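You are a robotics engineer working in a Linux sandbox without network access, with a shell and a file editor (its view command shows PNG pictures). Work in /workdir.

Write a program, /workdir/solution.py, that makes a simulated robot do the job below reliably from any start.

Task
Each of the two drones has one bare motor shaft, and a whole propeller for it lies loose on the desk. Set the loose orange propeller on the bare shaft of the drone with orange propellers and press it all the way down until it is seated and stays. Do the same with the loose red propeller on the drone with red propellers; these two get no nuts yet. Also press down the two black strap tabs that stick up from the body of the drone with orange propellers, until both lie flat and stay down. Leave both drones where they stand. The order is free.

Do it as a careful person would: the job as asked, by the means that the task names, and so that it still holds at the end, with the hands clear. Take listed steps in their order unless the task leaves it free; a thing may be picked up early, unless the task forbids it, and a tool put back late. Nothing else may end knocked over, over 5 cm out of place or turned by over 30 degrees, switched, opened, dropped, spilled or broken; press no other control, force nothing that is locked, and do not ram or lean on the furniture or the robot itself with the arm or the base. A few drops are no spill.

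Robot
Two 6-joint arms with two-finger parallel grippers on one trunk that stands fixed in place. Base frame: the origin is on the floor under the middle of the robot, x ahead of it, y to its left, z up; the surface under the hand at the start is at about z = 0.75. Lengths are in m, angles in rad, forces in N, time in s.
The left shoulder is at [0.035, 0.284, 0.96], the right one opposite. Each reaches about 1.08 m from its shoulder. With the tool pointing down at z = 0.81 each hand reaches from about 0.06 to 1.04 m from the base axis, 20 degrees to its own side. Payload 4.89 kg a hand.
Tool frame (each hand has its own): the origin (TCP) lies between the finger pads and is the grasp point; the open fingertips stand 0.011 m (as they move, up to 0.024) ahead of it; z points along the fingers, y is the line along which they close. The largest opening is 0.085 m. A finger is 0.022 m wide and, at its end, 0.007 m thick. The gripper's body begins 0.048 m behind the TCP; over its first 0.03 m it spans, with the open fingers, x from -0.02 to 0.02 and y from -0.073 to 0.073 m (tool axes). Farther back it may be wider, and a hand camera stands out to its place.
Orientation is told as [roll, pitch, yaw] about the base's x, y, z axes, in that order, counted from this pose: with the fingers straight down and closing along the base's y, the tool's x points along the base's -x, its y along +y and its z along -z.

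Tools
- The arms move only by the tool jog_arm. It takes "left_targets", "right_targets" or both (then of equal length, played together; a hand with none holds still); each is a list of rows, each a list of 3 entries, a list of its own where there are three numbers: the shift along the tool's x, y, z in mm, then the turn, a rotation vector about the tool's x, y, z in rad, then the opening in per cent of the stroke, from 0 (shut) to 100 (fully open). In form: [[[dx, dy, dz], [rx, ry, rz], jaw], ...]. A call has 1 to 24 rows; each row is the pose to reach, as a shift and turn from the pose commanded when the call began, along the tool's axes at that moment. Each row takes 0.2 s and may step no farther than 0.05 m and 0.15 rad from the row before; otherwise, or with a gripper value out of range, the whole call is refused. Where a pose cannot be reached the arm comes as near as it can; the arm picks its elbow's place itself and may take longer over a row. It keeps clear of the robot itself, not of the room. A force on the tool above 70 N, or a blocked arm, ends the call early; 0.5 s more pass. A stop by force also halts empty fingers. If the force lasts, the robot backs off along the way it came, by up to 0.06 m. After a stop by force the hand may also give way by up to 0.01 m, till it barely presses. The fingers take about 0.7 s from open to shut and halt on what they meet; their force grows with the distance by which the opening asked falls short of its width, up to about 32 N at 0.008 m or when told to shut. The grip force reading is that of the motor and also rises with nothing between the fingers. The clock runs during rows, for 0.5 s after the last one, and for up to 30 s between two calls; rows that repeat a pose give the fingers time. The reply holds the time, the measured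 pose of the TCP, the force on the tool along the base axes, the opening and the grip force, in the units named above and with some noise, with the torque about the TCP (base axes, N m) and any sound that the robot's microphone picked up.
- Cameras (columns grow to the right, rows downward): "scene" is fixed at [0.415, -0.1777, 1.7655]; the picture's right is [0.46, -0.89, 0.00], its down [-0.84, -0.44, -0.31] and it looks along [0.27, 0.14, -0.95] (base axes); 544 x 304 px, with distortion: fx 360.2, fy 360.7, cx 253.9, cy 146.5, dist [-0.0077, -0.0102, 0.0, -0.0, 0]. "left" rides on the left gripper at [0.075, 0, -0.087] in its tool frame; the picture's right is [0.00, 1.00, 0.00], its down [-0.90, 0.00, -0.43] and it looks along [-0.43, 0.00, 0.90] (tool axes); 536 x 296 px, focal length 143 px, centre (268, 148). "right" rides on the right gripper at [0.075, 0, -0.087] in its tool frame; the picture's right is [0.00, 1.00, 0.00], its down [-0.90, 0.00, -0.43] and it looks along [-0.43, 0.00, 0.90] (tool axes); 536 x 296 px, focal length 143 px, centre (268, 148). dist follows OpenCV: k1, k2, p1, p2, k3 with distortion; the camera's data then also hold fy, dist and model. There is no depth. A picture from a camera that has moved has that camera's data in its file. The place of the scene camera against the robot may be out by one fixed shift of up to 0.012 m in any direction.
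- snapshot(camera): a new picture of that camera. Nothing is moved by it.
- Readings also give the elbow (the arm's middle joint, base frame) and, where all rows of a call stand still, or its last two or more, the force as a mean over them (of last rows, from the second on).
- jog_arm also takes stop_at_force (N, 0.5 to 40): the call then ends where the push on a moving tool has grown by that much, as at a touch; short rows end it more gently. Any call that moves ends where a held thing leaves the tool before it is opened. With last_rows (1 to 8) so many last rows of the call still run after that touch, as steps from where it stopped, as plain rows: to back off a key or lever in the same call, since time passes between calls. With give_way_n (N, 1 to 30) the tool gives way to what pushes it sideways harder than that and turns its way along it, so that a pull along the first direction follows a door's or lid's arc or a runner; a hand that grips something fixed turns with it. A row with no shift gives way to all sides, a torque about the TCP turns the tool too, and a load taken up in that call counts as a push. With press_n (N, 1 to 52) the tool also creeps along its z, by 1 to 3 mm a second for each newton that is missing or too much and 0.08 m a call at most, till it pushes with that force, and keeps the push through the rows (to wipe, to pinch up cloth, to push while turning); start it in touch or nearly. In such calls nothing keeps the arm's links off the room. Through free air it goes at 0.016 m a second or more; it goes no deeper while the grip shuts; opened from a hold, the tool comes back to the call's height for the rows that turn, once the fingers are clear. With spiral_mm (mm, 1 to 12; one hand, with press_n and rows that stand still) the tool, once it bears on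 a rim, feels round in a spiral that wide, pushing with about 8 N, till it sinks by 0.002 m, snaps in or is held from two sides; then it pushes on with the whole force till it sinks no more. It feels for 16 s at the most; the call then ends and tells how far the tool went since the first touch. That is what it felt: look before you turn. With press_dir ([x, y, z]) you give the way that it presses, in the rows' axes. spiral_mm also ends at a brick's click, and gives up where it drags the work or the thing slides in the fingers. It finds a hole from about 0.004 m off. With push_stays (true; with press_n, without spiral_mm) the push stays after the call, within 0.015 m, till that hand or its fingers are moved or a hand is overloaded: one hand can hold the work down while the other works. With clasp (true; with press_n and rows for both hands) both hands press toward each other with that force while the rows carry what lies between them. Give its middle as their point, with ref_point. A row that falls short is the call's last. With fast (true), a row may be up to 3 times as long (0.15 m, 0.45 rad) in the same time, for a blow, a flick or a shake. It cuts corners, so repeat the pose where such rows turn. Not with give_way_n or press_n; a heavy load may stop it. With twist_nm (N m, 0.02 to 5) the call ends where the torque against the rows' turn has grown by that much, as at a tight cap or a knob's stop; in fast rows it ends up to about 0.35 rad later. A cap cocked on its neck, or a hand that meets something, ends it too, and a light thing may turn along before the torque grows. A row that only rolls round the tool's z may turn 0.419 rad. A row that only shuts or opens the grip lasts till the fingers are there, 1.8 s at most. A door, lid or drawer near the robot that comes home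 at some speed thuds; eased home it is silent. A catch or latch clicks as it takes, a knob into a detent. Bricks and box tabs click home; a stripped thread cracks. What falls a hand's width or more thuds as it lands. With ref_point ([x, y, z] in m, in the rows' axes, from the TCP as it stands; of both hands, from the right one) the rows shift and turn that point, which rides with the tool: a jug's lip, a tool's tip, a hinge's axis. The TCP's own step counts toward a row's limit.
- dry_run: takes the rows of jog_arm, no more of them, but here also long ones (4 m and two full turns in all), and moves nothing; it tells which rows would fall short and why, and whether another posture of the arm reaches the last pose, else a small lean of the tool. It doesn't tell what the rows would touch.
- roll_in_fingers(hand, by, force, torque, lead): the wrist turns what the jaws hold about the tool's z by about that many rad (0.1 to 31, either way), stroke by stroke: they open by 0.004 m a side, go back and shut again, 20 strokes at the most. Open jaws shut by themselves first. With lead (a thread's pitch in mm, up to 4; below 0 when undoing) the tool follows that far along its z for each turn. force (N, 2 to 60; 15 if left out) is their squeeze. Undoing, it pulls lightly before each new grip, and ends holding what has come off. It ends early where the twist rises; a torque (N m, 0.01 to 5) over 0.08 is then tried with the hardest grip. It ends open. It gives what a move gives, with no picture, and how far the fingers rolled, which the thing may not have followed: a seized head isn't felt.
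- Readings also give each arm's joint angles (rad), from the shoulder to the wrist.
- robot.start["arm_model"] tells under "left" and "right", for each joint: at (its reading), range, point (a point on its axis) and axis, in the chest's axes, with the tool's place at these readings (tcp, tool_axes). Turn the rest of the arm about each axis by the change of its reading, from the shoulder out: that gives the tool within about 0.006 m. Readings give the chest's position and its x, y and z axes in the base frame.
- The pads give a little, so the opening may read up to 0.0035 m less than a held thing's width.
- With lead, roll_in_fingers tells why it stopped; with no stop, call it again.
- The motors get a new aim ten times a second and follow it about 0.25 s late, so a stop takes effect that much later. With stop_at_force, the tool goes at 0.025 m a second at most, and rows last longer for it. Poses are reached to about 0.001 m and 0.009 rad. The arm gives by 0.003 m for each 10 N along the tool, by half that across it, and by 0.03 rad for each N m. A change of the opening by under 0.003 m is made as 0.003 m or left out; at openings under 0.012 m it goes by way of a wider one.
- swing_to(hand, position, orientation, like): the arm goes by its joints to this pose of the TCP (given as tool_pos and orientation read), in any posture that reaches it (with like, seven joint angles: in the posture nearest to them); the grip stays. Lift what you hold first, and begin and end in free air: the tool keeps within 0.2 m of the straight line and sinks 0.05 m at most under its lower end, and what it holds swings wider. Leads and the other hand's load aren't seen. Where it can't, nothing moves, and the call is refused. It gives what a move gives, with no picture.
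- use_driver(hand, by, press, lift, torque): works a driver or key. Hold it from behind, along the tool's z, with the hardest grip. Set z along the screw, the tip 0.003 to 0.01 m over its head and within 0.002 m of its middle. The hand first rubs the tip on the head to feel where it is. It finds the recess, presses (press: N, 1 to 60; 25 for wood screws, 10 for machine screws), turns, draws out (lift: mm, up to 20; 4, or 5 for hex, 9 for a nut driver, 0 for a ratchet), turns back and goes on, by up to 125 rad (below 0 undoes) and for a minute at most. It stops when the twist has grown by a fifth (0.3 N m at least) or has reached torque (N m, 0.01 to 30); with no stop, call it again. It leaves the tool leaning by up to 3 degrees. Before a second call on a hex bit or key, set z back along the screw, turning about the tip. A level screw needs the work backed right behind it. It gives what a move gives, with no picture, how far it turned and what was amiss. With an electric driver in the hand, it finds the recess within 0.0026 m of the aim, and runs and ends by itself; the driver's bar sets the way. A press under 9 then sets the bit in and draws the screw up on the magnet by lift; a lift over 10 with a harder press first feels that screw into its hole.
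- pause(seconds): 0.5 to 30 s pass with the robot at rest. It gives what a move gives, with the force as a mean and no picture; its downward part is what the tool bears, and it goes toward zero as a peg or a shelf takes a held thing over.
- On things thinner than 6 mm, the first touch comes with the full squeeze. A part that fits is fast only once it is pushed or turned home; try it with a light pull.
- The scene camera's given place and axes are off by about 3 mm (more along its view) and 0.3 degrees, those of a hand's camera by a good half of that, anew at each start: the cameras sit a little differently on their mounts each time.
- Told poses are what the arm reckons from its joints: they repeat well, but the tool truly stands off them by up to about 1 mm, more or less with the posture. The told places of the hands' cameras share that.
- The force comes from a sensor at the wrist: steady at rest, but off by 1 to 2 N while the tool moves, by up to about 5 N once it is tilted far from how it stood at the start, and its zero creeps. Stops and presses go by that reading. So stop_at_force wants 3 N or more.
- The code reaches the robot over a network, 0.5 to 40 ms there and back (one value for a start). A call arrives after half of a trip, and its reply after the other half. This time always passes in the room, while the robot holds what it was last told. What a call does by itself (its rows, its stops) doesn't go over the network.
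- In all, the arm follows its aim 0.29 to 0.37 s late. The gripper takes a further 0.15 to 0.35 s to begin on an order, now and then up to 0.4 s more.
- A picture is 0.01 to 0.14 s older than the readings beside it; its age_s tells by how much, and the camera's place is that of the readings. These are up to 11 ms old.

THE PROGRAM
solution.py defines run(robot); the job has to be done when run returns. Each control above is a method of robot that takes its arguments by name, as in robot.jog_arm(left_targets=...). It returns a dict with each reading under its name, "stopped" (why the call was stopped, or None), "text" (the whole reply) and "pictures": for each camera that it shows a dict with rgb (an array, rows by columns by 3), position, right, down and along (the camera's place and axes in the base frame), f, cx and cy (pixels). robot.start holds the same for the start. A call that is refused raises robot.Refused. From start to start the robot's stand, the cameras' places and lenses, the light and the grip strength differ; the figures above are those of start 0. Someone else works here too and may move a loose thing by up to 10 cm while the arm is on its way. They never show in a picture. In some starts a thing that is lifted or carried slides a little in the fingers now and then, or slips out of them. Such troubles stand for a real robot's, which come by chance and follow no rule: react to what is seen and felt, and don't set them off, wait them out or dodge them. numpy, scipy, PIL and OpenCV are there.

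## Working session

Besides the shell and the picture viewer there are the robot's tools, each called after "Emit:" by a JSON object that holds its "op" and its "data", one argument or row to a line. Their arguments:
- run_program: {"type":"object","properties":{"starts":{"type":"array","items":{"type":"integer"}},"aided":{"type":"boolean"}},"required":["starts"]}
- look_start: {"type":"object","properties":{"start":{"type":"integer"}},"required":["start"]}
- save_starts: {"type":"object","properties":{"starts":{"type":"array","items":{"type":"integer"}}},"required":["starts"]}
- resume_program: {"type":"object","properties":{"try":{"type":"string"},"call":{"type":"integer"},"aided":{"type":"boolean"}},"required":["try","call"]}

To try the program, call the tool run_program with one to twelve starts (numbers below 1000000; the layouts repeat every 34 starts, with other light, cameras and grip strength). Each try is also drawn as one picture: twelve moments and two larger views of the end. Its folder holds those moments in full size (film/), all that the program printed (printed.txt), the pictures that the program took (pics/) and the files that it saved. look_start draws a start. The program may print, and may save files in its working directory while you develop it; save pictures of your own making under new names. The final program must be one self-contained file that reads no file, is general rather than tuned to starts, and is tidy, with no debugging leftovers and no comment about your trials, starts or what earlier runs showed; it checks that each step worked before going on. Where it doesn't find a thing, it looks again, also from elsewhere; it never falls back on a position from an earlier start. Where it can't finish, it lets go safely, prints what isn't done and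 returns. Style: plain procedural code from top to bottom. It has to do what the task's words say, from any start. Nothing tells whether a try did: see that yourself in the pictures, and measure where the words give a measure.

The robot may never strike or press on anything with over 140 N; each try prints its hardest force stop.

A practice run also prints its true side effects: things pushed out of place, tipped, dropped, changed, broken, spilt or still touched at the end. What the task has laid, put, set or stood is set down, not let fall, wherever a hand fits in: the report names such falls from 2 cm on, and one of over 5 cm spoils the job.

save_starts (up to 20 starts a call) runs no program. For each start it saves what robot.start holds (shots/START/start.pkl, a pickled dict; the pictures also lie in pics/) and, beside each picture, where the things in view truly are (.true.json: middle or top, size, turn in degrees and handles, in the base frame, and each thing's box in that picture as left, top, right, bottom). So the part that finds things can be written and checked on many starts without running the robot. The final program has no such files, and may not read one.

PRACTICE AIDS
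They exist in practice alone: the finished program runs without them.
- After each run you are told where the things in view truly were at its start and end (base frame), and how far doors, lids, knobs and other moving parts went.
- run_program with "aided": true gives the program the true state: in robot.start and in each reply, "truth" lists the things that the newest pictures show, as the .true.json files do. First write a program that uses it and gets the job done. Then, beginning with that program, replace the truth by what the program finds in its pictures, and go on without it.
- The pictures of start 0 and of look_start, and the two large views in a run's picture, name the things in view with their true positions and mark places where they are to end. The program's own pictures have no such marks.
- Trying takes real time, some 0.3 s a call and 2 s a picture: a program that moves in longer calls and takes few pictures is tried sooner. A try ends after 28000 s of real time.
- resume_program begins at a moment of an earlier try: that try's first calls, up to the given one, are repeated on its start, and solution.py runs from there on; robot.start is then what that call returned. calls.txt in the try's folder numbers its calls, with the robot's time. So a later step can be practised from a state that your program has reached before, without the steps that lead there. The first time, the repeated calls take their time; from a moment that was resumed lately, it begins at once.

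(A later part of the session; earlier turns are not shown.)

View /workdir/t.png

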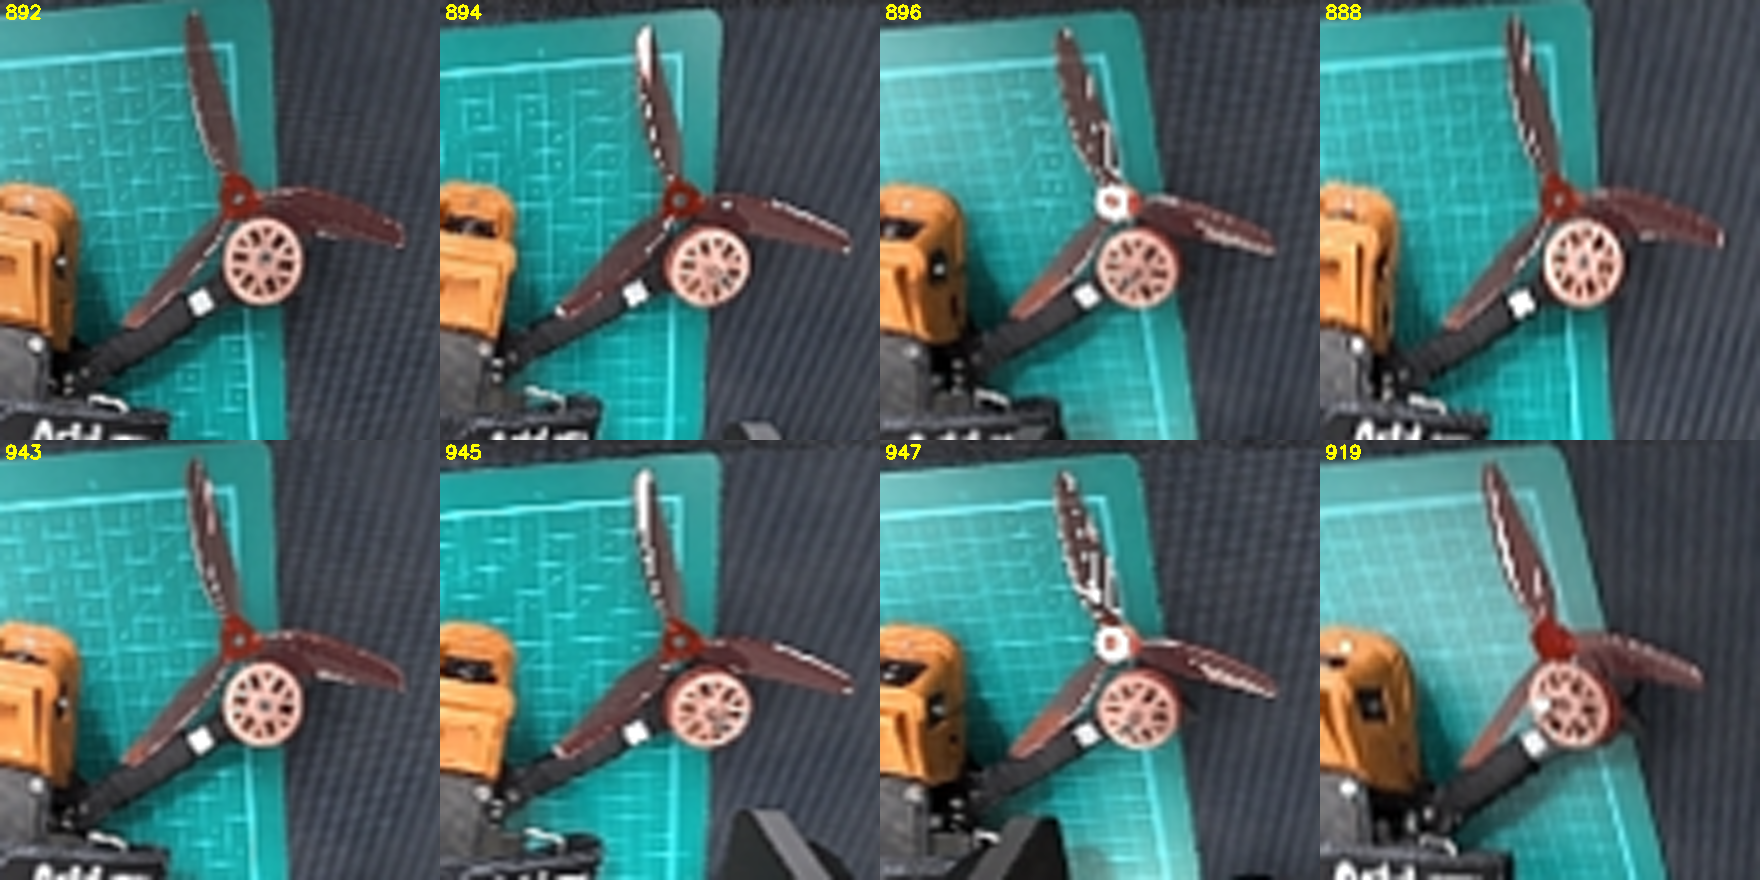

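```bash
cd /workdir && wc -l sol.py sol_v8pre.py && sed -n 1,420p sol.py
```

```text
  875 sol.py
  861 sol_v8pre.py
 1736 total
"""Fits the loose orange and red propellers to their drones and presses the orange drone's strap tabs flat."""
from types import SimpleNamespace

import cv2
import numpy as np
from scipy import ndimage
from scipy.spatial.transform import Rotation

def log(*a, **k): f = open('log.txt', 'a'); print(*a, file=f, **k); f.close() #DEV
DROPS = [] #DEV
UP = np.array([0.0, 0.0, 1.0])
DESK = 0.75

# The hand, in its tool frame.
TOOL_DOWN = np.diag([-1.0, 1.0, -1.0])
CAMERA = np.array([0.075, 0.0, -0.087])
WRIST = np.array([0.0, 0.0, -0.242])
FINGERTIP = 0.024
CORNER = np.array([-0.011, 0.0, FINGERTIP])  # The lowest edge of the fingertips while the hand leans.
LEAN = 0.68  # At this pitch the camera looks straight down between the fingers at a held hub.
PEER = 0.805  # At this pitch it looks straight down past the hub.
FREE_ROWS = 160  # Picture rows from here on show the fingers.

# The left arm, in the base frame.
ARM_FOOT = np.array([0.06, 0.42, 0.96])
WRIST_REACH = 0.885

# A propeller.
HUB_HALF_HEIGHT = 0.004
BLADE_LENGTH = 0.065
BLADES = np.array([(reach * np.cos(angle), reach * np.sin(angle), 0.0)  # Seven points along each blade.
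                   for angle in np.radians([0, 120, 240]) for reach in np.linspace(0.018, 0.054, 7)])
LOOSE_HEIGHT = DESK + 0.006
HELD_WIDTH = (0.0127, 0.0145)
TWIST = {'orange': -0.26, 'red': 0.26}  # The blades' slant lets the fingers farthest over the hub at this turn.

# A drone, in its own frame: u toward the tail, v to the left of that.
MOTORS = np.array([[-0.067, -0.091], [-0.067, 0.091], [0.067, -0.091], [0.067, 0.091]])
FRAME = np.array([(*(share * motor), 0.015) for motor in MOTORS for share in (0.4, 0.6, 0.8, 1.0)]
                 + [(u, 0.0, 0.04) for u in (-0.04, 0.0, 0.04, 0.08)])  # Circles (u, v, radius) that cover it.
MOUNT_AHEAD = 0.049
MOUNTED_HEIGHT = DESK + 0.038
SHAFT_TIP = DESK + 0.0475
STRAP_TOP = DESK + 0.07
TABS = {'nose': (0.006, 0.018), 'tail': (0.051, -0.028)}

TRAVEL_HEIGHT = DESK + 0.15
ATTEMPTS = 16
PROBES = 8
LANDINGS = 3
LOOKOUTS = [(0.78, -0.2), (0.78, 0.2), (0.78, -0.45), (0.78, 0.45), (0.62, -0.25), (0.62, 0.25), (0.78, 0.0)]


# ---------------------------------------------------------------- geometry

def heading(angle):
    angle = np.asarray(angle, float)
    return np.stack([np.cos(angle), np.sin(angle), np.zeros_like(angle)], -1)


def wrapped(angle, period=2 * np.pi):
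    return (angle + period / 2) % period - period / 2


def at_height(place, height):
    return np.array([place[0], place[1], height])


def apart(a, b):
    return np.linalg.norm(np.asarray(a)[..., :2] - np.asarray(b)[..., :2], axis=-1)


def placed(poses, model):
    """Where the points (u, v, z) of a model lie when it stands at the poses (x, y, angle)."""
    x, y, angle = np.moveaxis(np.asarray(poses, float)[..., None, :], -1, 0)
    u, v, z = np.asarray(model, float).T
    cos, sin = np.cos(angle), np.sin(angle)
    return np.stack([x + cos * u - sin * v, y + sin * u + cos * v, z + 0 * x], -1)


def level_grid(middle, half_x, half_y, step):
    x, y = (np.arange(-round(half / step), round(half / step) + 1) * step for half in (half_x, half_y))
    return np.asarray(middle, float) + np.stack([*np.meshgrid(x, y, indexing='ij'), np.zeros((len(x), len(y)))], -1)


def tilt_of(pose):
    return np.linalg.norm(pose[3:5])


def motor_places(pose, height):
    return placed(pose, np.c_[MOTORS, np.full(4, height)])


def tool_axes(orientation):
    return Rotation.from_euler('xyz', orientation).as_matrix() @ TOOL_DOWN


# ---------------------------------------------------------------- seeing

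def channels(picture):
    return np.moveaxis(picture['rgb'], 2, 0).astype(np.float32)


def subdued(picture):
    """The colour channels on a scale that keeps glints from outweighing the shade."""
    return 40 * np.log(channels(picture) + 15)


def pixels(picture, points):
    rays = np.asarray(points, float) - picture['position']
    scale = picture['f'] / np.maximum(rays @ picture['along'], 1e-6)
    return (picture['cy'] - 0.5 + scale * (rays @ picture['down']),
            picture['cx'] - 0.5 + scale * (rays @ picture['right']))


def sample(picture, image, points, order=1):
    return ndimage.map_coordinates(image, pixels(picture, points), order=order, mode='nearest', prefilter=False)


def in_view(picture, points):
    row, column = pixels(picture, points)
    return (row >= 0) & (row < FREE_ROWS) & (column >= 0) & (column < picture['rgb'].shape[1] - 1)


def best_poses(score, tries, steps, spacing, count):
    """The best few poses (x, y, angle) among the tries that lie well apart, each refined and with its score."""
    if len(tries) == 0:
        return []
    values = np.concatenate([score(part) for part in np.array_split(tries, len(tries) // 5000 + 1)])
    around = np.stack(np.meshgrid(*[np.arange(-2, 3)] * 3), -1).reshape(-1, 3) * steps
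    found = []
    while len(tries) and len(found) < count:
        pose = tries[np.argmax(values)]
        others = apart(tries, pose) > spacing
        tries, values = tries[others], values[others]
        for scale in (1, 1, 0.5, 0.25, 0.125):
            pose = pose + scale * around[np.argmax(score(pose + scale * around))]
        found.append((pose, score(pose[None])[0]))
    return sorted(found, key=lambda entry: -entry[1])


def best_place(score, guess, reach):
    """The place level with the guess and within reach of it that scores best, with its score."""
    step = 0.0006
    while step > 2e-5:
        tries = level_grid(guess, reach, reach, step).reshape(-1, 3)
        values = score(tries)
        guess, reach, step = tries[np.argmax(values)], step, step / 3
    return guess, values.max()


def drones_in(picture):
    """Poses where four dark arms and an orange camera mount show."""
    red, green, blue = channels(picture)
    orange, dark = np.clip(red - blue, 0, 80) / 80, -np.log(np.maximum(green, blue) + 20)
    along = np.concatenate([np.linspace(0.42, 0.72, 5)[:, None] * motor for motor in MOTORS])
    across = along[:, ::-1] * [1, -1] / np.linalg.norm(along, axis=1, keepdims=True)
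    arm_edges = [np.c_[np.r_[along + side * across, along - side * across], np.full(40, DESK + 0.012)]
                 for side in (0.0035, 0.0105)]
    rim = np.array([(-1, -0.5), (-1, 0.5), (1, -0.5), (1, 0.5), (-0.5, -1), (0.5, -1), (-0.5, 1), (0.5, 1)])
    mount_edges = [np.c_[rim * half - [MOUNT_AHEAD, 0], np.full(8, DESK + 0.05)]
                   for half in ((0.016, 0.012), (0.024, 0.020))]

    def score(poses):
        arms = np.subtract(*(sample(picture, dark, placed(poses, points)) for points in arm_edges))
        mount = np.subtract(*(sample(picture, orange, placed(poses, points)) for points in mount_edges))
        return 0.7 * np.tanh(arms / 0.6).mean(1) + 0.3 * mount.mean(1)

    grid = level_grid(at_height(picture['position'], DESK + 0.05), 0.3, 0.45, 0.004)
    mounts = grid[cv2.blur(sample(picture, orange, grid) * in_view(picture, grid), (6, 6)) > 0.35]
    angles = np.radians(np.arange(-180, 180, 5))
    tries = mounts[:, None] + MOUNT_AHEAD * heading(angles)
    tries[..., 2] = angles
    return best_poses(score, tries.reshape(-1, 3), (0.002, 0.002, 0.03), 0.12, 3)


def along_blades(picture, image, blades):
    """An image's values on the blades and to either side of them, for many placings of BLADES."""
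    lines = blades.reshape(len(blades), 3, -1, 3)
    across = np.cross(lines[:, :, -1:] - lines[:, :, :1], lines[:, :, 3:4] - picture['position'])
    across /= np.linalg.norm(across, axis=-1, keepdims=True)
    values = [sample(picture, image, lines + offset * across) for offset in (-0.0025, 0.0025, -0.012, 0.012)]
    return values[:2], values[2:]


def blade_scores(picture, blades, coldest=-255):
    """How much warmer than its surroundings each of the three blades looks, for many placings of BLADES."""
    red, green, blue = channels(picture)
    on, beside = along_blades(picture, np.maximum(red - 0.35 * (green + blue), coldest), blades)
    return np.tanh((np.mean(on, 0) - np.max(beside, 0)) / 27).mean(2)


def hub_scores(picture, hubs):
    """How much these places look like a hub, which is a small disc of deep red on both kinds of propeller."""
    red, green, _ = channels(picture)
    depth = np.maximum(red - green, 0) / (red + green + 40)
    return sample(picture, ndimage.gaussian_filter(depth, 2) - ndimage.gaussian_filter(depth, 7), hubs) / 0.3


def propellers_at(picture, hubs, height, count):
    """Poses of level propellers at or near these hub places."""
    def score(poses):
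        blades = blade_scores(picture, placed(poses, BLADES + height * UP))
        return (blades.mean(1) + blades.min(1)) / 2

    angles = np.radians(np.arange(0, 120, 8))
    tries = np.c_[np.repeat(hubs[:, :2], len(angles), 0), np.tile(angles, len(hubs))]
    return best_poses(score, tries, (0.0015, 0.0015, 0.05), 0.03, count)


def blade_colour(picture, blades):
    """Orange blades are yellower than their surroundings and red ones are not, whatever the camera's colour cast."""
    _, green, blue = channels(picture)
    on, beside = along_blades(picture, (green - blue) / (green + blue + 20), blades)
    return 'orange' if np.percentile(on, 75) - np.median(beside) > 0.1 else 'red'


def loose_propellers_in(picture, colour, other_motors):
    """Poses of propellers of this colour that are not on one of the other motors, the clearest first."""
    red, green, _ = channels(picture)
    camera = picture['position']
    behind = camera + (other_motors - camera) * (camera[2] - LOOSE_HEIGHT) / (camera[2] - MOUNTED_HEIGHT)
    grid = level_grid(at_height(camera, LOOSE_HEIGHT), 0.25, 0.45, 0.004)
    redness = cv2.blur(sample(picture, red - green, grid), (7, 7))
    likely = grid[(redness > cv2.blur(redness, (31, 31)) + 4) & in_view(picture, grid)]
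    likely = likely[apart(likely[:, None], behind).min(1) > 0.04]
    found = propellers_at(picture, likely, LOOSE_HEIGHT, 4)
    return [pose for pose, score in found if score > 0.45 and apart(pose, behind).min() > 0.04
            and blade_colour(picture, placed([pose], BLADES + LOOSE_HEIGHT * UP)) == colour]


def tilted(poses, model):
    """Where the points of a model lie at the poses (x, y, z, tilt about x, tilt about y, angle)."""
    turns = Rotation.from_rotvec(poses[:, 3:] * [1, 1, 0]) * Rotation.from_rotvec(poses[:, 3:] * [0, 0, 1])
    return poses[:, None, :3] + np.einsum('nij,kj->nki', turns.as_matrix(), model)


def tilted_propeller_in(pictures, place, other_motors):
    """The pose in space near a place that fits several pictures of a propeller best, with its score."""
    grid = np.stack([level_grid(at_height(place, height), 0.08, 0.08, 0.002)
                     for height in np.arange(LOOSE_HEIGHT, STRAP_TOP + 0.01, 0.003)])
    likeness = np.min([hub_scores(picture, grid) for picture in pictures], 0)
    peaks = likeness == ndimage.maximum_filter(likeness, (1, 7, 7))
    peaks &= apart(grid[..., None, :], other_motors).min(-1) > 0.04
    hubs = grid[peaks][np.argsort(-likeness[peaks])[:60]]
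    dice = np.random.default_rng(0)
    poses = np.c_[np.repeat(hubs, 700, 0), dice.uniform(-1.05, 1.05, (700 * len(hubs), 3))]
    for scale in np.geomspace(1, 0.1, 8):
        blades = tilted(poses, BLADES)
        # Nothing counts as colder than black here, or a drone's arm on the green mat would pass for a blade.
        scores = np.mean([0.4 * hub_scores(picture, poses[:, :3]) + 0.6 * blade_scores(picture, blades, 12).mean(1)
                          for picture in pictures], 0)
        best = poses[np.argsort(-scores)[:200]]
        changes = dice.normal(size=(20 * len(best), 6)) * [0.0015, 0.0015, 0.003, 0.15, 0.15, 0.1]
        poses = np.r_[best, np.repeat(best, 20, 0) + scale * changes]
    return best[0], scores.max()


def ring_centre(picture, images, guess, radius, reach):
    """The centre about which the images are most nearly the same all round, and how nearly (0 to 1)."""
    radii = np.linspace(0.1, 1, 12)
    rings = radii[:, None, None] * radius * heading(np.arange(32) * np.pi / 16)
    weights = np.sqrt(radii) / np.sqrt(radii).sum()

    def score(centres):
        between = within = 0
        for image in images:
            values = sample(picture, image, centres[:, None, None] + rings, 3)
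            means = values.mean(2)
            between = between + (means - (means @ weights)[:, None]) ** 2 @ weights
            within = within + values.var(2) @ weights
        return between / (between + within + 4.0)

    return best_place(score, guess, reach)


def dark_spot(picture, image, guess, reach, inner, outer):
    """The place where a small circle is darkest against an evenly bright wider one, and by how much."""
    circle = heading(np.arange(16) * np.pi / 8)

    def score(centres):
        middle, rim = (sample(picture, image, centres[:, None] + radius * circle, 3) for radius in (inner, outer))
        return rim.mean(1) - 0.5 * rim.std(1) - middle.mean(1)

    return best_place(score, guess, reach)


def tip_in(picture, guess):
    """The tip of a shaft seen from above, or None."""
    tip, score = ring_centre(picture, subdued(picture), guess, 0.0035, 0.0025)
    log('  tip', np.round(tip * 1000, 1), np.round((tip - guess)[:2] * 1000, 1), round(score, 2)) #DEV
    return tip if score > 0.3 else None


def motor_in(picture, guess):
    """The middle of a bare motor seen from above, or None."""
    motor, roundness = ring_centre(picture, subdued(picture), guess, 0.018, 0.007)
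    log('  shaft', np.round(motor * 1000, 1), round(roundness, 2)) #DEV
    return motor if roundness > 0.2 else None


def hole_in(picture, guess, reach):
    """The hole of a propeller's hub seen from above, or None."""
    red, green, _ = channels(picture)
    spot, contrast = dark_spot(picture, np.log((red + 15) / (green + 15)), guess, reach, 0.0012, 0.0042)
    hole, score = ring_centre(picture, [red - green], spot, 0.0048, 0.0006)
    if score < 0.9 or contrast < 0.4: log('  hole', np.round(hole * 1000, 1), np.round((hole - guess)[:2] * 1000, 1), round(contrast, 2), round(score, 2)) #DEV
    return hole if contrast > 0.05 and score > 0.65 else None


def raised_tabs(picture, pose):
    """The tabs whose white print does not face up, as it does when they lie flat."""
    grey = channels(picture).min(0)
    raised = []
    for name, (u, v) in TABS.items():
        patches = [level_grid([u, middle, STRAP_TOP], 0.005, half, 0.001).reshape(-1, 3)
                   for middle, half in ((0.85 * v, 0.012), (v - np.sign(v) * 0.03, 0.005))]
        label, strap = (sample(picture, grey, placed(pose, patch)) for patch in patches)
        log('  tab', name, np.percentile(label, 75) - np.median(strap)) #DEV
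        if np.percentile(label, 75) < np.median(strap) + 50:
            raised.append(name)
    return raised


# ---------------------------------------------------------------- moving

def reading(arm, name):
    return np.array(arm.state[f'{arm.side}_{name}'])


def tool_pose(arm):
    return reading(arm, 'tool_pos'), tool_axes(reading(arm, 'orientation'))


def jog(arm, shifts, turns=None, **options):
    """Plays rows given in the tool's axes and tells why they stopped early, if they did."""
    turns = np.zeros((len(shifts), 3)) if turns is None else turns
    rows = [[(1000 * np.asarray(shift, float)).tolist(), np.asarray(turn).tolist(), arm.opening]
            for shift, turn in zip(shifts, turns)]
    arm.state = arm.robot.jog_arm(**{f'{arm.side}_targets': rows}, **options)
    arm.parked = False
    if arm.state['stopped'] and not options: log('  STOP', arm.state['stopped'], reading(arm, 'tool_pos'), reading(arm, 'grip_width')) #DEV
    return arm.state['stopped']


def move_to(arm, position, yaw, pitch=0.0, step=0.04, **options):
    """Moves the tool on a straight line to a pose in the base frame and tells why it did not get there, if so."""
    for _ in range(4):
        here, axes = tool_pose(arm)
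        start = np.r_[here, reading(arm, 'orientation')]
        change = np.r_[position, 0.0, pitch, yaw] - start
        count = int(np.ceil(max(np.linalg.norm(change[:3]) / step, np.linalg.norm(change[3:]) / 0.115, 1)))
        poses = [start + change * min(row / count, 1) for row in range(1, min(count + 1, 24) + 1)]
        turns = [Rotation.from_matrix(axes.T @ tool_axes(pose[3:])).as_rotvec() for pose in poses]
        if jog(arm, [axes.T @ (pose[:3] - here) for pose in poses], turns, **options):
            return arm.state['stopped']
        if count < 24:
            break
    return 'fell short' if np.linalg.norm(reading(arm, 'tool_pos') - position) > 0.006 else None


def shift(arm, change, step=0.02, **options):
    """Shifts the tool by a vector of the base frame, in rows no longer than step."""
    count = max(1, int(np.ceil(np.linalg.norm(change) / step)))
    rows = np.minimum(np.arange(1, count + 2) / count, 1)[:, None] * change
    return jog(arm, rows @ tool_pose(arm)[1], **options)


def set_fingers(arm, opening):
    arm.opening = float(opening)
    jog(arm, np.zeros((5, 3)))


def rise_to(arm, height):
    missing = height - reading(arm, 'tool_pos')[2]
    return shift(arm, missing * UP, 0.015) if missing > 0.002 else None


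def cross_to(arm, position, yaw, pitch):
    """Moves through free air; a turn that would leave the arm's reach on the way is made nearer to the trunk."""
    stopped = move_to(arm, position, yaw, pitch)
    if stopped == 'fell short' and np.linalg.norm(reading(arm, 'orientation') - [0.0, pitch, yaw]) > 0.1:
        nearer = reading(arm, 'tool_pos') - [0.1, 0.0, 0.0]
        log('  detour', nearer, position, yaw) #DEV
        stopped = move_to(arm, nearer, yaw, pitch) or move_to(arm, position, yaw, pitch)
    return stopped


def travel_to(arm, position, yaw, pitch=0.0, **options):
    """Goes to a pose by a way that stays high until the tool is over it; the options hold for the way down."""
    rise_to(arm, TRAVEL_HEIGHT)
    stopped = cross_to(arm, at_height(position, max(position[2], TRAVEL_HEIGHT)), yaw, pitch)
    return move_to(arm, position, yaw, pitch, **options) if position[2] < TRAVEL_HEIGHT else stopped


def overreach(position, yaw, pitch):
    """The level vector by which a pose of the tool lies beyond the reach of the arm on its side."""
    foot = ARM_FOOT * [1, np.copysign(1, position[1]), 1]
    wrist = at_height(position + tool_axes([0, pitch, yaw]) @ WRIST - foot, 0.0)
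    return wrist * max(0.0, 1 - WRIST_REACH / np.linalg.norm(wrist))


def strain(place, yaw):
    """How awkward it is for the leaning hand to work at a place: its turn, and far more any lack of reach."""
    return abs(yaw) + 300 * np.linalg.norm(overreach(*leaning_at(at_height(place, DESK), yaw)))


def corner_of(arm):
    position, axes = tool_pose(arm)
    return position + axes @ CORNER


def leaning_at(corner, yaw):
    """The tool's position, yaw and pitch that put the leaning fingers' corner at a place."""
    return corner - tool_axes([0, LEAN, yaw]) @ CORNER, yaw, LEAN


def park(arm):
    if not arm.parked:
        rise_to(arm, TRAVEL_HEIGHT)
```

```bash
cd /workdir && sed -n 420,875p sol.py
```

```text
        rise_to(arm, TRAVEL_HEIGHT)
        arm.opening = 100.0
        move_to(arm, [0.58, 0.45 if arm.side == 'left' else -0.45, DESK + 0.28], 0.0)
        arm.parked = True


def arm_for(arms, place):
    """The arm on this place's side, with the other one out of its way."""
    side, other = ('left', 'right') if place[1] > 0 else ('right', 'left')
    park(arms[other])
    return arms[side]


def look(arm):
    return arm.robot.snapshot(camera=arm.side)['pictures'][arm.side]


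def look_down(arm, place, camera_height, yaw=0.0, pitch=0.09):
    """A picture taken with the hand's camera straight above a place, or as near to that as the arm reaches."""
    position = at_height(place, camera_height) - tool_axes([0, pitch, yaw]) @ CAMERA
    arm.opening = 100.0
    travel_to(arm, position - overreach(position, yaw, pitch), yaw, pitch)
    return look(arm)


# ---------------------------------------------------------------- finding

def examine_drone(arm, pose):
    """What a view from above tells about the drone near this pose, or None if there is none."""
    for _ in range(3):
        picture = look_down(arm, pose, DESK + 0.30, wrapped(pose[2], np.pi))
        near = [found for found, score in drones_in(picture) if score > 0.3 and apart(found, pose) < 0.13]
        if not near:
            return None
        aim, pose = pose, near[0]
        if apart(pose, aim) < 0.015:
            break
    seen = [propellers_at(picture, motor[None], MOUNTED_HEIGHT, 1)[0] for motor in motor_places(pose, MOUNTED_HEIGHT)]
    scores = np.array([score for _, score in seen])
    log('  drone', np.round(pose, 4), np.round(scores, 2)) #DEV
    if np.sum(scores > 0.45) < 2:
        return None
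    mounted = [propeller for propeller, score in seen if score > 0.45]
    colour = blade_colour(picture, placed(mounted, BLADES + MOUNTED_HEIGHT * UP))
    return SimpleNamespace(pose=pose, colour=colour, mounted=scores, raised=raised_tabs(picture, pose))


def find_drone(arms, colour, drones):
    """Looks for the drone with propellers of this colour, first where it was last seen, and notes it in drones."""
    if colour in drones:
        last = drones.pop(colour)
        drone = examine_drone(arm_for(arms, last.pose), last.pose)
        if drone:
            drones[drone.colour] = drone
    for place in LOOKOUTS:
        if colour in drones:
            break
        for pose, score in drones_in(look_down(arm_for(arms, place), place, DESK + 0.35)):
            if score > 0.3 and colour not in drones and all(apart(pose, known.pose) > 0.1 for known in drones.values()):
                drone = examine_drone(arm_for(arms, pose), pose)
                if drone:
                    drones[drone.colour] = drone
    return drones.get(colour)


def site_of(drones, colour, bare):
    """A drone's bare motor and what stands round it."""
    pose = drones[colour].pose
    motor = motor_places(pose, SHAFT_TIP)[bare]
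    motors = np.concatenate([motor_places(drone.pose, MOUNTED_HEIGHT) for drone in drones.values()])
    other_motors = motors[apart(motors, motor) > 0.01]
    circles = np.concatenate([*(placed(drone.pose, FRAME) for drone in drones.values()),
                              other_motors * [1, 1, 0] + BLADE_LENGTH * UP])
    outward = pose[2] + np.sign(MOTORS[bare, 1]) * np.pi / 2
    yaw = min(wrapped(outward + np.radians([-45, 0, 45])), key=lambda angle: strain(motor, angle))
    return SimpleNamespace(colour=colour, motor=motor, other_motors=other_motors, circles=circles,
                           outward=outward, yaw=yaw)


def clearance(places, site):
    """How far places are, on the level, from the drones and the sweep of their mounted propellers."""
    return np.min(apart(np.asarray(places)[..., None, :], site.circles) - site.circles[:, 2], -1)


def is_open(place, site):
    """Whether a propeller with its hub at this place is clear of the drones, however it is turned."""
    return clearance(place, site) > BLADE_LENGTH + 0.005


def gap_of(pose, site):
    """How far the tips and edges of a propeller's blades are from the drones, at the least."""
    return clearance(placed(pose[[0, 1, 5]], BLADES), site).min() - 0.011


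def examine_propeller(arm, place, site):
    """The pose in space of the loose propeller if it is near this place, however it lies, or None."""
    pictures = [look_down(arm, place[:2] + np.array(aside), DESK + 0.26)
                for aside in ([0.02, 0], [-0.06, -0.07], [-0.06, 0.07])]
    pose, score = tilted_propeller_in(pictures, place, site.other_motors)
    colours = [blade_colour(picture, tilted(pose[None], BLADES)) for picture in pictures]
    log('  tilted', np.round(pose[:3], 3), round(np.degrees(np.linalg.norm(pose[3:5]))), round(score, 2), colours.count(site.colour)) #DEV
    return pose if score > 0.53 and colours.count(site.colour) >= 2 else None


def find_propeller(arms, site, near):
    """The pose in space of the loose propeller, or None."""
    suspects = [site.motor + 0.02 * heading(site.outward)]
    for place in [near, *sorted(LOOKOUTS, key=lambda lookout: apart(lookout, near))]:
        poses = loose_propellers_in(look_down(arm_for(arms, place), place, DESK + 0.33), site.colour, site.other_motors)
        for x, y, angle in poses:
            if is_open((x, y), site):
                return np.array([x, y, LOOSE_HEIGHT, 0.0, 0.0, angle])
        for suspect in poses[:1] + suspects:
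            pose = examine_propeller(arm_for(arms, suspect), suspect, site)
            if pose is not None:
                return pose
        suspects = []
    return None


# ---------------------------------------------------------------- the strap tabs

def press_tab(arm, pose, name):
    """Folds a tab over with the shut fingers, coming from outside, and presses it onto its strap."""
    u, v = TABS[name]
    yaw = wrapped(pose[2], np.pi)
    outside, over, onto = placed(pose, [(u, np.sign(v) * 0.095, STRAP_TOP + 0.008), (u, v, STRAP_TOP + 0.008),
                                        (u, v, STRAP_TOP - 0.015)]) + FINGERTIP * UP
    arm.opening = 0.0
    if not travel_to(arm, outside, yaw, stop_at_force=5):
        move_to(arm, over, yaw, step=0.008, stop_at_force=12)
        move_to(arm, onto, yaw, step=0.003, stop_at_force=6)
    log('  pressed', name, reading(arm, 'tool_pos'), 'click' in arm.state['text']) #DEV
    rise_to(arm, TRAVEL_HEIGHT)


def press_tabs(arms, drones):
    """Presses the orange drone's tabs until a fresh look shows none of them raised."""
    for presses_left in (3, 2, 1, 0):
        drone = find_drone(arms, 'orange', drones)
        if not (drone and drone.raised and presses_left):
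            return
        for name in drone.raised:
            press_tab(arm_for(arms, drone.pose), drone.pose, name)


# ---------------------------------------------------------------- the propellers

def holds_hub(arm):
    return HELD_WIDTH[0] < reading(arm, 'grip_width') < HELD_WIDTH[1]


def grasp_yaws(pose, site):
    """The turns of the hand that put a blade between the fingers, across from where it leans; the easiest first."""
    outline = [(ahead, side * half_width, 0.0) for side in (-1, 1)
               for ahead, half_width in ((-0.023, 0.015), (0.005, 0.024), (0.03, 0.03), (0.06, 0.0))]

    def trouble(yaw):
        room = clearance(placed([pose[0], pose[1], yaw], outline), site).min()
        return strain(pose, yaw) + 300 * max(0.0, 0.02 - room)

    yaws = wrapped(pose[5] + np.radians([0, 120, 240]) + np.pi + TWIST[site.colour])
    return sorted(yaws[np.abs(yaws) < 2.7], key=trouble)


def hub_of(arm, grip):
    position, axes = tool_pose(arm)
    return position + axes @ grip


def held_hole(arm, picture, grip):
    """Where the hole of the held hub is now, or None if the hub has left its place in the fingers."""
    return hole_in(picture, hub_of(arm, grip), 0.003) if holds_hub(arm) else None


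def let_go(arm):
    set_fingers(arm, max(arm.opening, 24))
    rise_to(arm, TRAVEL_HEIGHT)


def pinch_hub(arm, pose, yaw):
    """Shuts the leaning fingers' corner on a flat propeller's hub; gives the height of what it lies on, or None."""
    ahead = heading(yaw)
    arm.opening = 28.0
    if travel_to(arm, *leaning_at(pose[:3] - 0.013 * ahead + 0.024 * UP, yaw), stop_at_force=5):
        return None
    hub = hole_in(look(arm), pose[:3], 0.008)
    if hub is None:
        return None
    touched = move_to(arm, *leaning_at(at_height(hub - 0.013 * ahead, DESK - 0.008), yaw), step=0.003, stop_at_force=4)
    floor = corner_of(arm)[2]
    hub = hole_in(look(arm), at_height(hub, floor + HUB_HALF_HEIGHT), 0.004)
    log('  floor', floor) #DEV
    if not touched or floor > DESK + 0.009 or hub is None:
        return None
    arm.opening = 20.0
    move_to(arm, *leaning_at(at_height(hub + 0.001 * ahead, floor + 0.002), yaw), step=0.002)
    set_fingers(arm, 13)
    if reading(arm, 'grip_force') < 10:
        set_fingers(arm, 9)
    return floor


def pick_up(arm, pose, yaw):
    """Lifts a propeller that lies flat by its hub; gives where its hole is in the tool's frame, or None."""
    floor = pinch_hub(arm, pose, yaw)
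    if floor is not None and holds_hub(arm):
        position, axes = tool_pose(arm)
        expected = at_height(corner_of(arm) + 0.003 * heading(yaw), floor + HUB_HALF_HEIGHT)
        shift(arm, 0.012 * UP, 0.006)
        hole = held_hole(arm, look(arm), axes.T @ (expected - position))
        if hole is not None:
            lifted, axes = tool_pose(arm)
            log('  held', np.round(1000 * (hole - corner_of(arm)) @ np.array([heading(yaw), UP]).T, 1), reading(arm, 'grip_width'), reading(arm, 'grip_force')) #DEV
            return axes.T @ (hole - lifted)
        move_to(arm, position, yaw, LEAN, step=0.005, stop_at_force=4)
    log('  no hold', floor, reading(arm, 'grip_width'), reading(arm, 'grip_force')) #DEV
    let_go(arm)
    return None


def carry(arm, position, yaw, pitch, drones):
    """Takes the held propeller to a pose, only as high up as the drones on the way ask for."""
    way = np.linspace(reading(arm, 'tool_pos'), position, 20)
    crosses = any(apart(way, drone.pose).min() < 0.095 for drone in drones.values())
    height = leaning_at((STRAP_TOP + 0.03 if crosses else SHAFT_TIP + 0.013) * UP, yaw)[0][2]
    return (rise_to(arm, height) or cross_to(arm, at_height(position, height), yaw, pitch)
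            or move_to(arm, position, yaw, pitch))


def put_down(arm, place, yaw, drones):
    """Sets the propeller down with its hub at a place, if the fingers still hold it."""
    if reading(arm, 'grip_force') > 5:
        position = leaning_at(at_height(place, DESK - 0.002), yaw)[0]
        if not carry(arm, position + 0.025 * UP, yaw, LEAN, drones):
            move_to(arm, position, yaw, LEAN, step=0.005, stop_at_force=3)
    let_go(arm)


def hub_depth(arm, grip):
    """How far the held hub's underside is below the tip of a shaft."""
    return SHAFT_TIP + HUB_HALF_HEIGHT - hub_of(arm, grip)[2]


def peering_at(shaft, yaw):
    """The tool's position, yaw and pitch from which the camera sees a shaft past the held hub."""
    return shaft + 0.15 * UP - tool_axes([0, PEER, yaw]) @ CAMERA, yaw, PEER


def hover_over(arm, tip, grip, yaw):
    """Brings the held hub just above a shaft's tip and tells why it did not get there, if so."""
    aim = tip + (0.002 + HUB_HALF_HEIGHT) * UP
    stopped = move_to(arm, aim + 0.001 * UP - tool_axes([0, LEAN, yaw]) @ grip, yaw, LEAN)
    for _ in range(LANDINGS):
        log('    land', np.round(1000 * (aim - hub_of(arm, grip)), 2)) #DEV
        if stopped or apart(aim, hub_of(arm, grip)) < 0.0003:
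            break
        # The arm ignores very small steps, so the correction rides on a hop.
        step = 0.6 * (aim - hub_of(arm, grip))
        stopped = jog(arm, np.array([step + 0.003 * UP, step]) @ tool_pose(arm)[1])
    return stopped


def thread_onto(arm, shaft, grip, yaw):
    """Lowers the held hub over the shaft that the hand peers at, and tells whether it went on."""
    for misses in range(PROBES):
        picture = look(arm)
        hole, tip = held_hole(arm, picture, grip), tip_in(picture, shaft)
        if hole is None or tip is None:
            return False
        position, axes = tool_pose(arm)
        grip = axes.T @ (hole - position)
        # Each miss moves the aim farther along a spiral round the tip, in case the camera sits a little off.
        if hover_over(arm, tip + 0.00015 * (np.sqrt(misses) * heading(2.4 * misses) - heading(yaw)), grip, yaw):
            return False
        before = hub_of(arm, grip) #DEV
        shift(arm, (hub_depth(arm, grip) - 0.011) * UP, 0.0012, stop_at_force=3)
        log('  probe', arm.side, 'depth %.1f' % (1000 * hub_depth(arm, grip)), hub_depth(arm, grip) > 0.008, np.round(1000 * np.array([heading(yaw), heading(yaw + np.pi / 2)]) @ (before - tip), 2), 'snap' in arm.state['text']) #DEV
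        # A hub that misses rocks the drone, so it has to go deeper than that.
        if hub_depth(arm, grip) > 0.008:
            return held_hole(arm, look(arm), grip) is not None
        if shift(arm, (hub_depth(arm, grip) + 0.007) * UP, 0.004) or move_to(arm, *peering_at(shaft, yaw)):
            return False
    return False


def press_home(arm):
    """Presses straight down, harder if need be, and tells whether something was heard to snap home."""
    for force in (20, 30):
        if 'snap' not in arm.state['text']:
            jog(arm, np.zeros((4, 3)), press_n=force, press_dir=(-UP @ tool_pose(arm)[1]).tolist())
            log('  press', force, 'corner %.1f' % (1000 * (corner_of(arm)[2] - SHAFT_TIP)), 'snap' in arm.state['text'], reading(arm, 'grip_width')) #DEV
    return 'snap' in arm.state['text']


def press_with_fingertips(arm, hub, yaw):
    """Presses on a hub above a motor with a fingertip on either side; gives 'seated', 'threaded' or 'loose'."""
    hole = hole_in(look_down(arm, hub, SHAFT_TIP + 0.15, yaw, LEAN), hub, 0.005)
    arm.opening = 10.0
    found = 'loose'
    if hole is not None and not travel_to(arm, at_height(hole, SHAFT_TIP + 0.015 + FINGERTIP), yaw):
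        touched = move_to(arm, at_height(hole, MOUNTED_HEIGHT - 0.01 + FINGERTIP), yaw, step=0.003, stop_at_force=4)
        log('  fingertips', np.round(hole - hub, 4), reading(arm, 'tool_pos')[2] - FINGERTIP, reading(arm, 'grip_width')) #DEV
        if touched and reading(arm, 'tool_pos')[2] - FINGERTIP < SHAFT_TIP:
            found = 'seated' if press_home(arm) else 'threaded'
    rise_to(arm, TRAVEL_HEIGHT)
    return found


def blade_holds(pose, site):
    """The ways to put the upright fingers to both sides of one of a propeller's blades, the roomiest first."""
    holds = []
    for point in tilted(pose[None], BLADES).reshape(3, -1, 3)[:, 3]:
        angle = np.arctan2(point[1] - pose[1], point[0] - pose[0])
        outline = placed([*point[:2], angle], [(u, v, 0.0) for u in (-0.011, 0.011) for v in (-0.021, 0.021)])
        holds.append(SimpleNamespace(point=point, angle=angle, outline=outline, room=clearance(outline, site).min()))
    return sorted(holds, key=lambda hold: -min(hold.room, 0.02) - 0.003 * np.cos(hold.angle - site.outward))


def way_out(points, angles, place, site):
    """The level direction among these that takes the points clear of the drones soonest, and best toward a place."""
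    ways = heading(angles)
    paths = points + np.linspace(0.005, 0.05, 10)[:, None, None, None] * ways[:, None]
    # A blade slides over a drone's arm, but not past its motor.
    crowding = np.maximum(0.015 - clearance(paths, site), 0) + 3 * np.maximum(0.025 - apart(paths, site.motor), 0)
    return ways[np.argmin((crowding ** 2).sum((0, 2)) + 0.02 * apart(paths[-1].mean(1), place))]


def drag_clear(arm, pose, hold, place, site):
    """Draws a propeller along the desk with its blade loose between the fingers, so never straight along that."""
    points = np.r_[tilted(pose[None], BLADES)[0], hold.outline]
    way = way_out(points, hold.angle + np.radians(np.arange(30, 331, 10)), place, site)
    length = 0.02
    while length < 0.06 and gap_of(pose + np.r_[length * way, 0, 0, 0], site) < 0.007:
        length += 0.0025
    log('  drag', round(np.degrees(np.arctan2(way[1], way[0]))), round(np.degrees(hold.angle)), round(length, 3)) #DEV
    shift(arm, 0.0015 * UP)
    shift(arm, length * way, 0.005, stop_at_force=3)


def lift_clear(arm, pose, hold, place, site):
    """Lifts a propeller by the blade in the fingers, first drawing it out if it lies low, and sets it down."""
    way = way_out(tilted(pose[None], BLADES)[0], np.radians(np.arange(0, 360, 10)), place, site)
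    draw = 0.02 * way + 0.012 * UP if pose[2] < MOUNTED_HEIGHT - 0.003 else 0.012 * UP
    # A blade that is not held by its edges rolls in the fingers, and then another one hangs down.
    rise = SHAFT_TIP + 0.01 - DESK + (0.0 if reading(arm, 'grip_width') > 0.012 else 0.055)
    start, yaw = reading(arm, 'tool_pos'), wrapped(hold.angle, np.pi)
    above = start + (place[:3] - pose[:3]) * [1, 1, 0] + rise * UP
    log('  lift', np.round(draw, 3), round(np.degrees(hold.angle))) #DEV
    for position in (start + draw, at_height(start + draw, above[2]), above, at_height(above, DESK + FINGERTIP)):
        if move_to(arm, position, yaw, step=0.005, stop_at_force=3):
            break


def move_clear(arm, pose, place, site, failures):
    """Takes a propeller that lies on or near a drone away from it by one of its blades."""
    holds = blade_holds(pose, site)
    holds = holds[:1] + [hold for hold in holds[1:] if hold.room > 0]
    hold = holds[failures // 2 % len(holds)]
    yaw = wrapped(hold.angle, np.pi)
    arm.opening = 32.0
    if not travel_to(arm, hold.point + (0.025 + FINGERTIP) * UP, yaw, stop_at_force=4):
        low = pose[2] < DESK + 0.03
        depth = at_height(hold.point, DESK - 0.005 if low else hold.point[2] - 0.016)
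        move_to(arm, depth + FINGERTIP * UP, yaw, step=0.003, stop_at_force=3)
        set_fingers(arm, 15)
        log('  blade', np.round(hold.point, 3), round(hold.room, 3), 'taken', reading(arm, 'tool_pos')[2], reading(arm, 'grip_width'), reading(arm, 'force'), reading(arm, 'grip_force')) #DEV
        # The fingers get no hold on a blade that lies flat; squeezing it would only turn the propeller over.
        if reading(arm, 'grip_force') < 5 and reading(arm, 'tool_pos')[2] - FINGERTIP < DESK + 0.009:
            drag_clear(arm, pose, hold, place, site)
        else:
            set_fingers(arm, 8)
            if reading(arm, 'grip_force') < 10:
                set_fingers(arm, 0)
            lift_clear(arm, pose, hold, place, site)
        set_fingers(arm, 32)
    rise_to(arm, TRAVEL_HEIGHT)


def fit_propeller(arms, colour, drones):
    """Tells whether the loose propeller of this colour was heard to snap home and is then seen on its motor."""
    bare = pose = first_place = None
    failures, snapped = 0, False
    for _ in range(ATTEMPTS):
        drone = find_drone(arms, colour, drones)
        if not drone:
            return False
        if snapped and drone.mounted[bare] > 0.35:
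            return True
        if first_place is None:
            bare = np.argmin(drone.mounted)
        site = site_of(drones, colour, bare)
        last_seen, pose = pose, find_propeller(arms, site, site.motor if first_place is None else first_place)
        log('  propeller', colour, None if pose is None else np.round(pose, 3)) #DEV
        if pose is None:
            continue
        first_place = pose[:3] if first_place is None else first_place
        free_place = first_place if is_open(first_place, site) else site.motor + 0.16 * heading(site.outward)
        failures = failures + 1 if last_seen is not None and apart(pose, last_seen) < 0.015 else 0
        arm = arm_for(arms, (pose[:3] + site.motor) / 2)

        # A propeller that was left on its shaft only needs the press, and is never pulled at.
        if apart(pose, site.motor) < 0.005 and tilt_of(pose) < 0.4:
            found = press_with_fingertips(arm, at_height(site.motor, pose[2]), site.yaw)
            if found == 'threaded' and (snapped or failures >= 2):
                return snapped
            snapped = snapped or found == 'seated'
            if found != 'loose' or snapped or failures < 2:
                continue
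        snapped = False
        if gap_of(pose, site) < 0:
            move_clear(arm, pose, free_place, site, failures)
            continue

        shaft = motor_in(look_down(arm, site.motor, SHAFT_TIP + 0.15, site.yaw, LEAN), site.motor)
        if shaft is None:
            continue
        yaws = grasp_yaws(pose, site)
        yaw = yaws[failures // 2 % len(yaws)]
        grip = pick_up(arm, pose, yaw)
        if grip is None:
            continue
        if DROPS: drop(arm, shaft + (0.007 + HUB_HALF_HEIGHT) * UP - tool_axes([0, LEAN, site.yaw]) @ grip, site.yaw, drones, free_place, grip, colour); continue #DEV
        if carry(arm, *peering_at(shaft, site.yaw), drones) or not thread_onto(arm, shaft, grip, site.yaw):
            put_down(arm, free_place, yaw, drones)
            continue
        snapped = press_home(arm)
        let_go(arm)
    return False


# ---------------------------------------------------------------- the job

def run(robot):
    arms = {side: SimpleNamespace(robot=robot, side=side, state=robot.start, opening=100.0, parked=False)
            for side in ('left', 'right')}
    drones, seated = {}, {'orange': False, 'red': False}
    try:
        find_drone(arms, 'red', drones)
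        press_tabs(arms, drones)
        for colour in seated:
            seated[colour] = fit_propeller(arms, colour, drones)
        press_tabs(arms, drones)
    except robot.Refused as refusal:
        print('A move was refused:', refusal)
        for arm in arms.values():
            if arm.opening < 20:
                shift(arm, (DESK - corner_of(arm)[2]) * UP, 0.015, stop_at_force=3)
            let_go(arm)
    for arm in arms.values():
        park(arm)

    missing = [f'the {colour} propeller is not seated' for colour in seated if not seated[colour]]
    raised = drones['orange'].raised if 'orange' in drones else TABS
    missing += [f'the {name} tab is not seen lying flat' for name in raised]
    print('Not done: ' + ', '.join(missing) if missing else 'Both propellers are seated and both tabs lie flat.')
```

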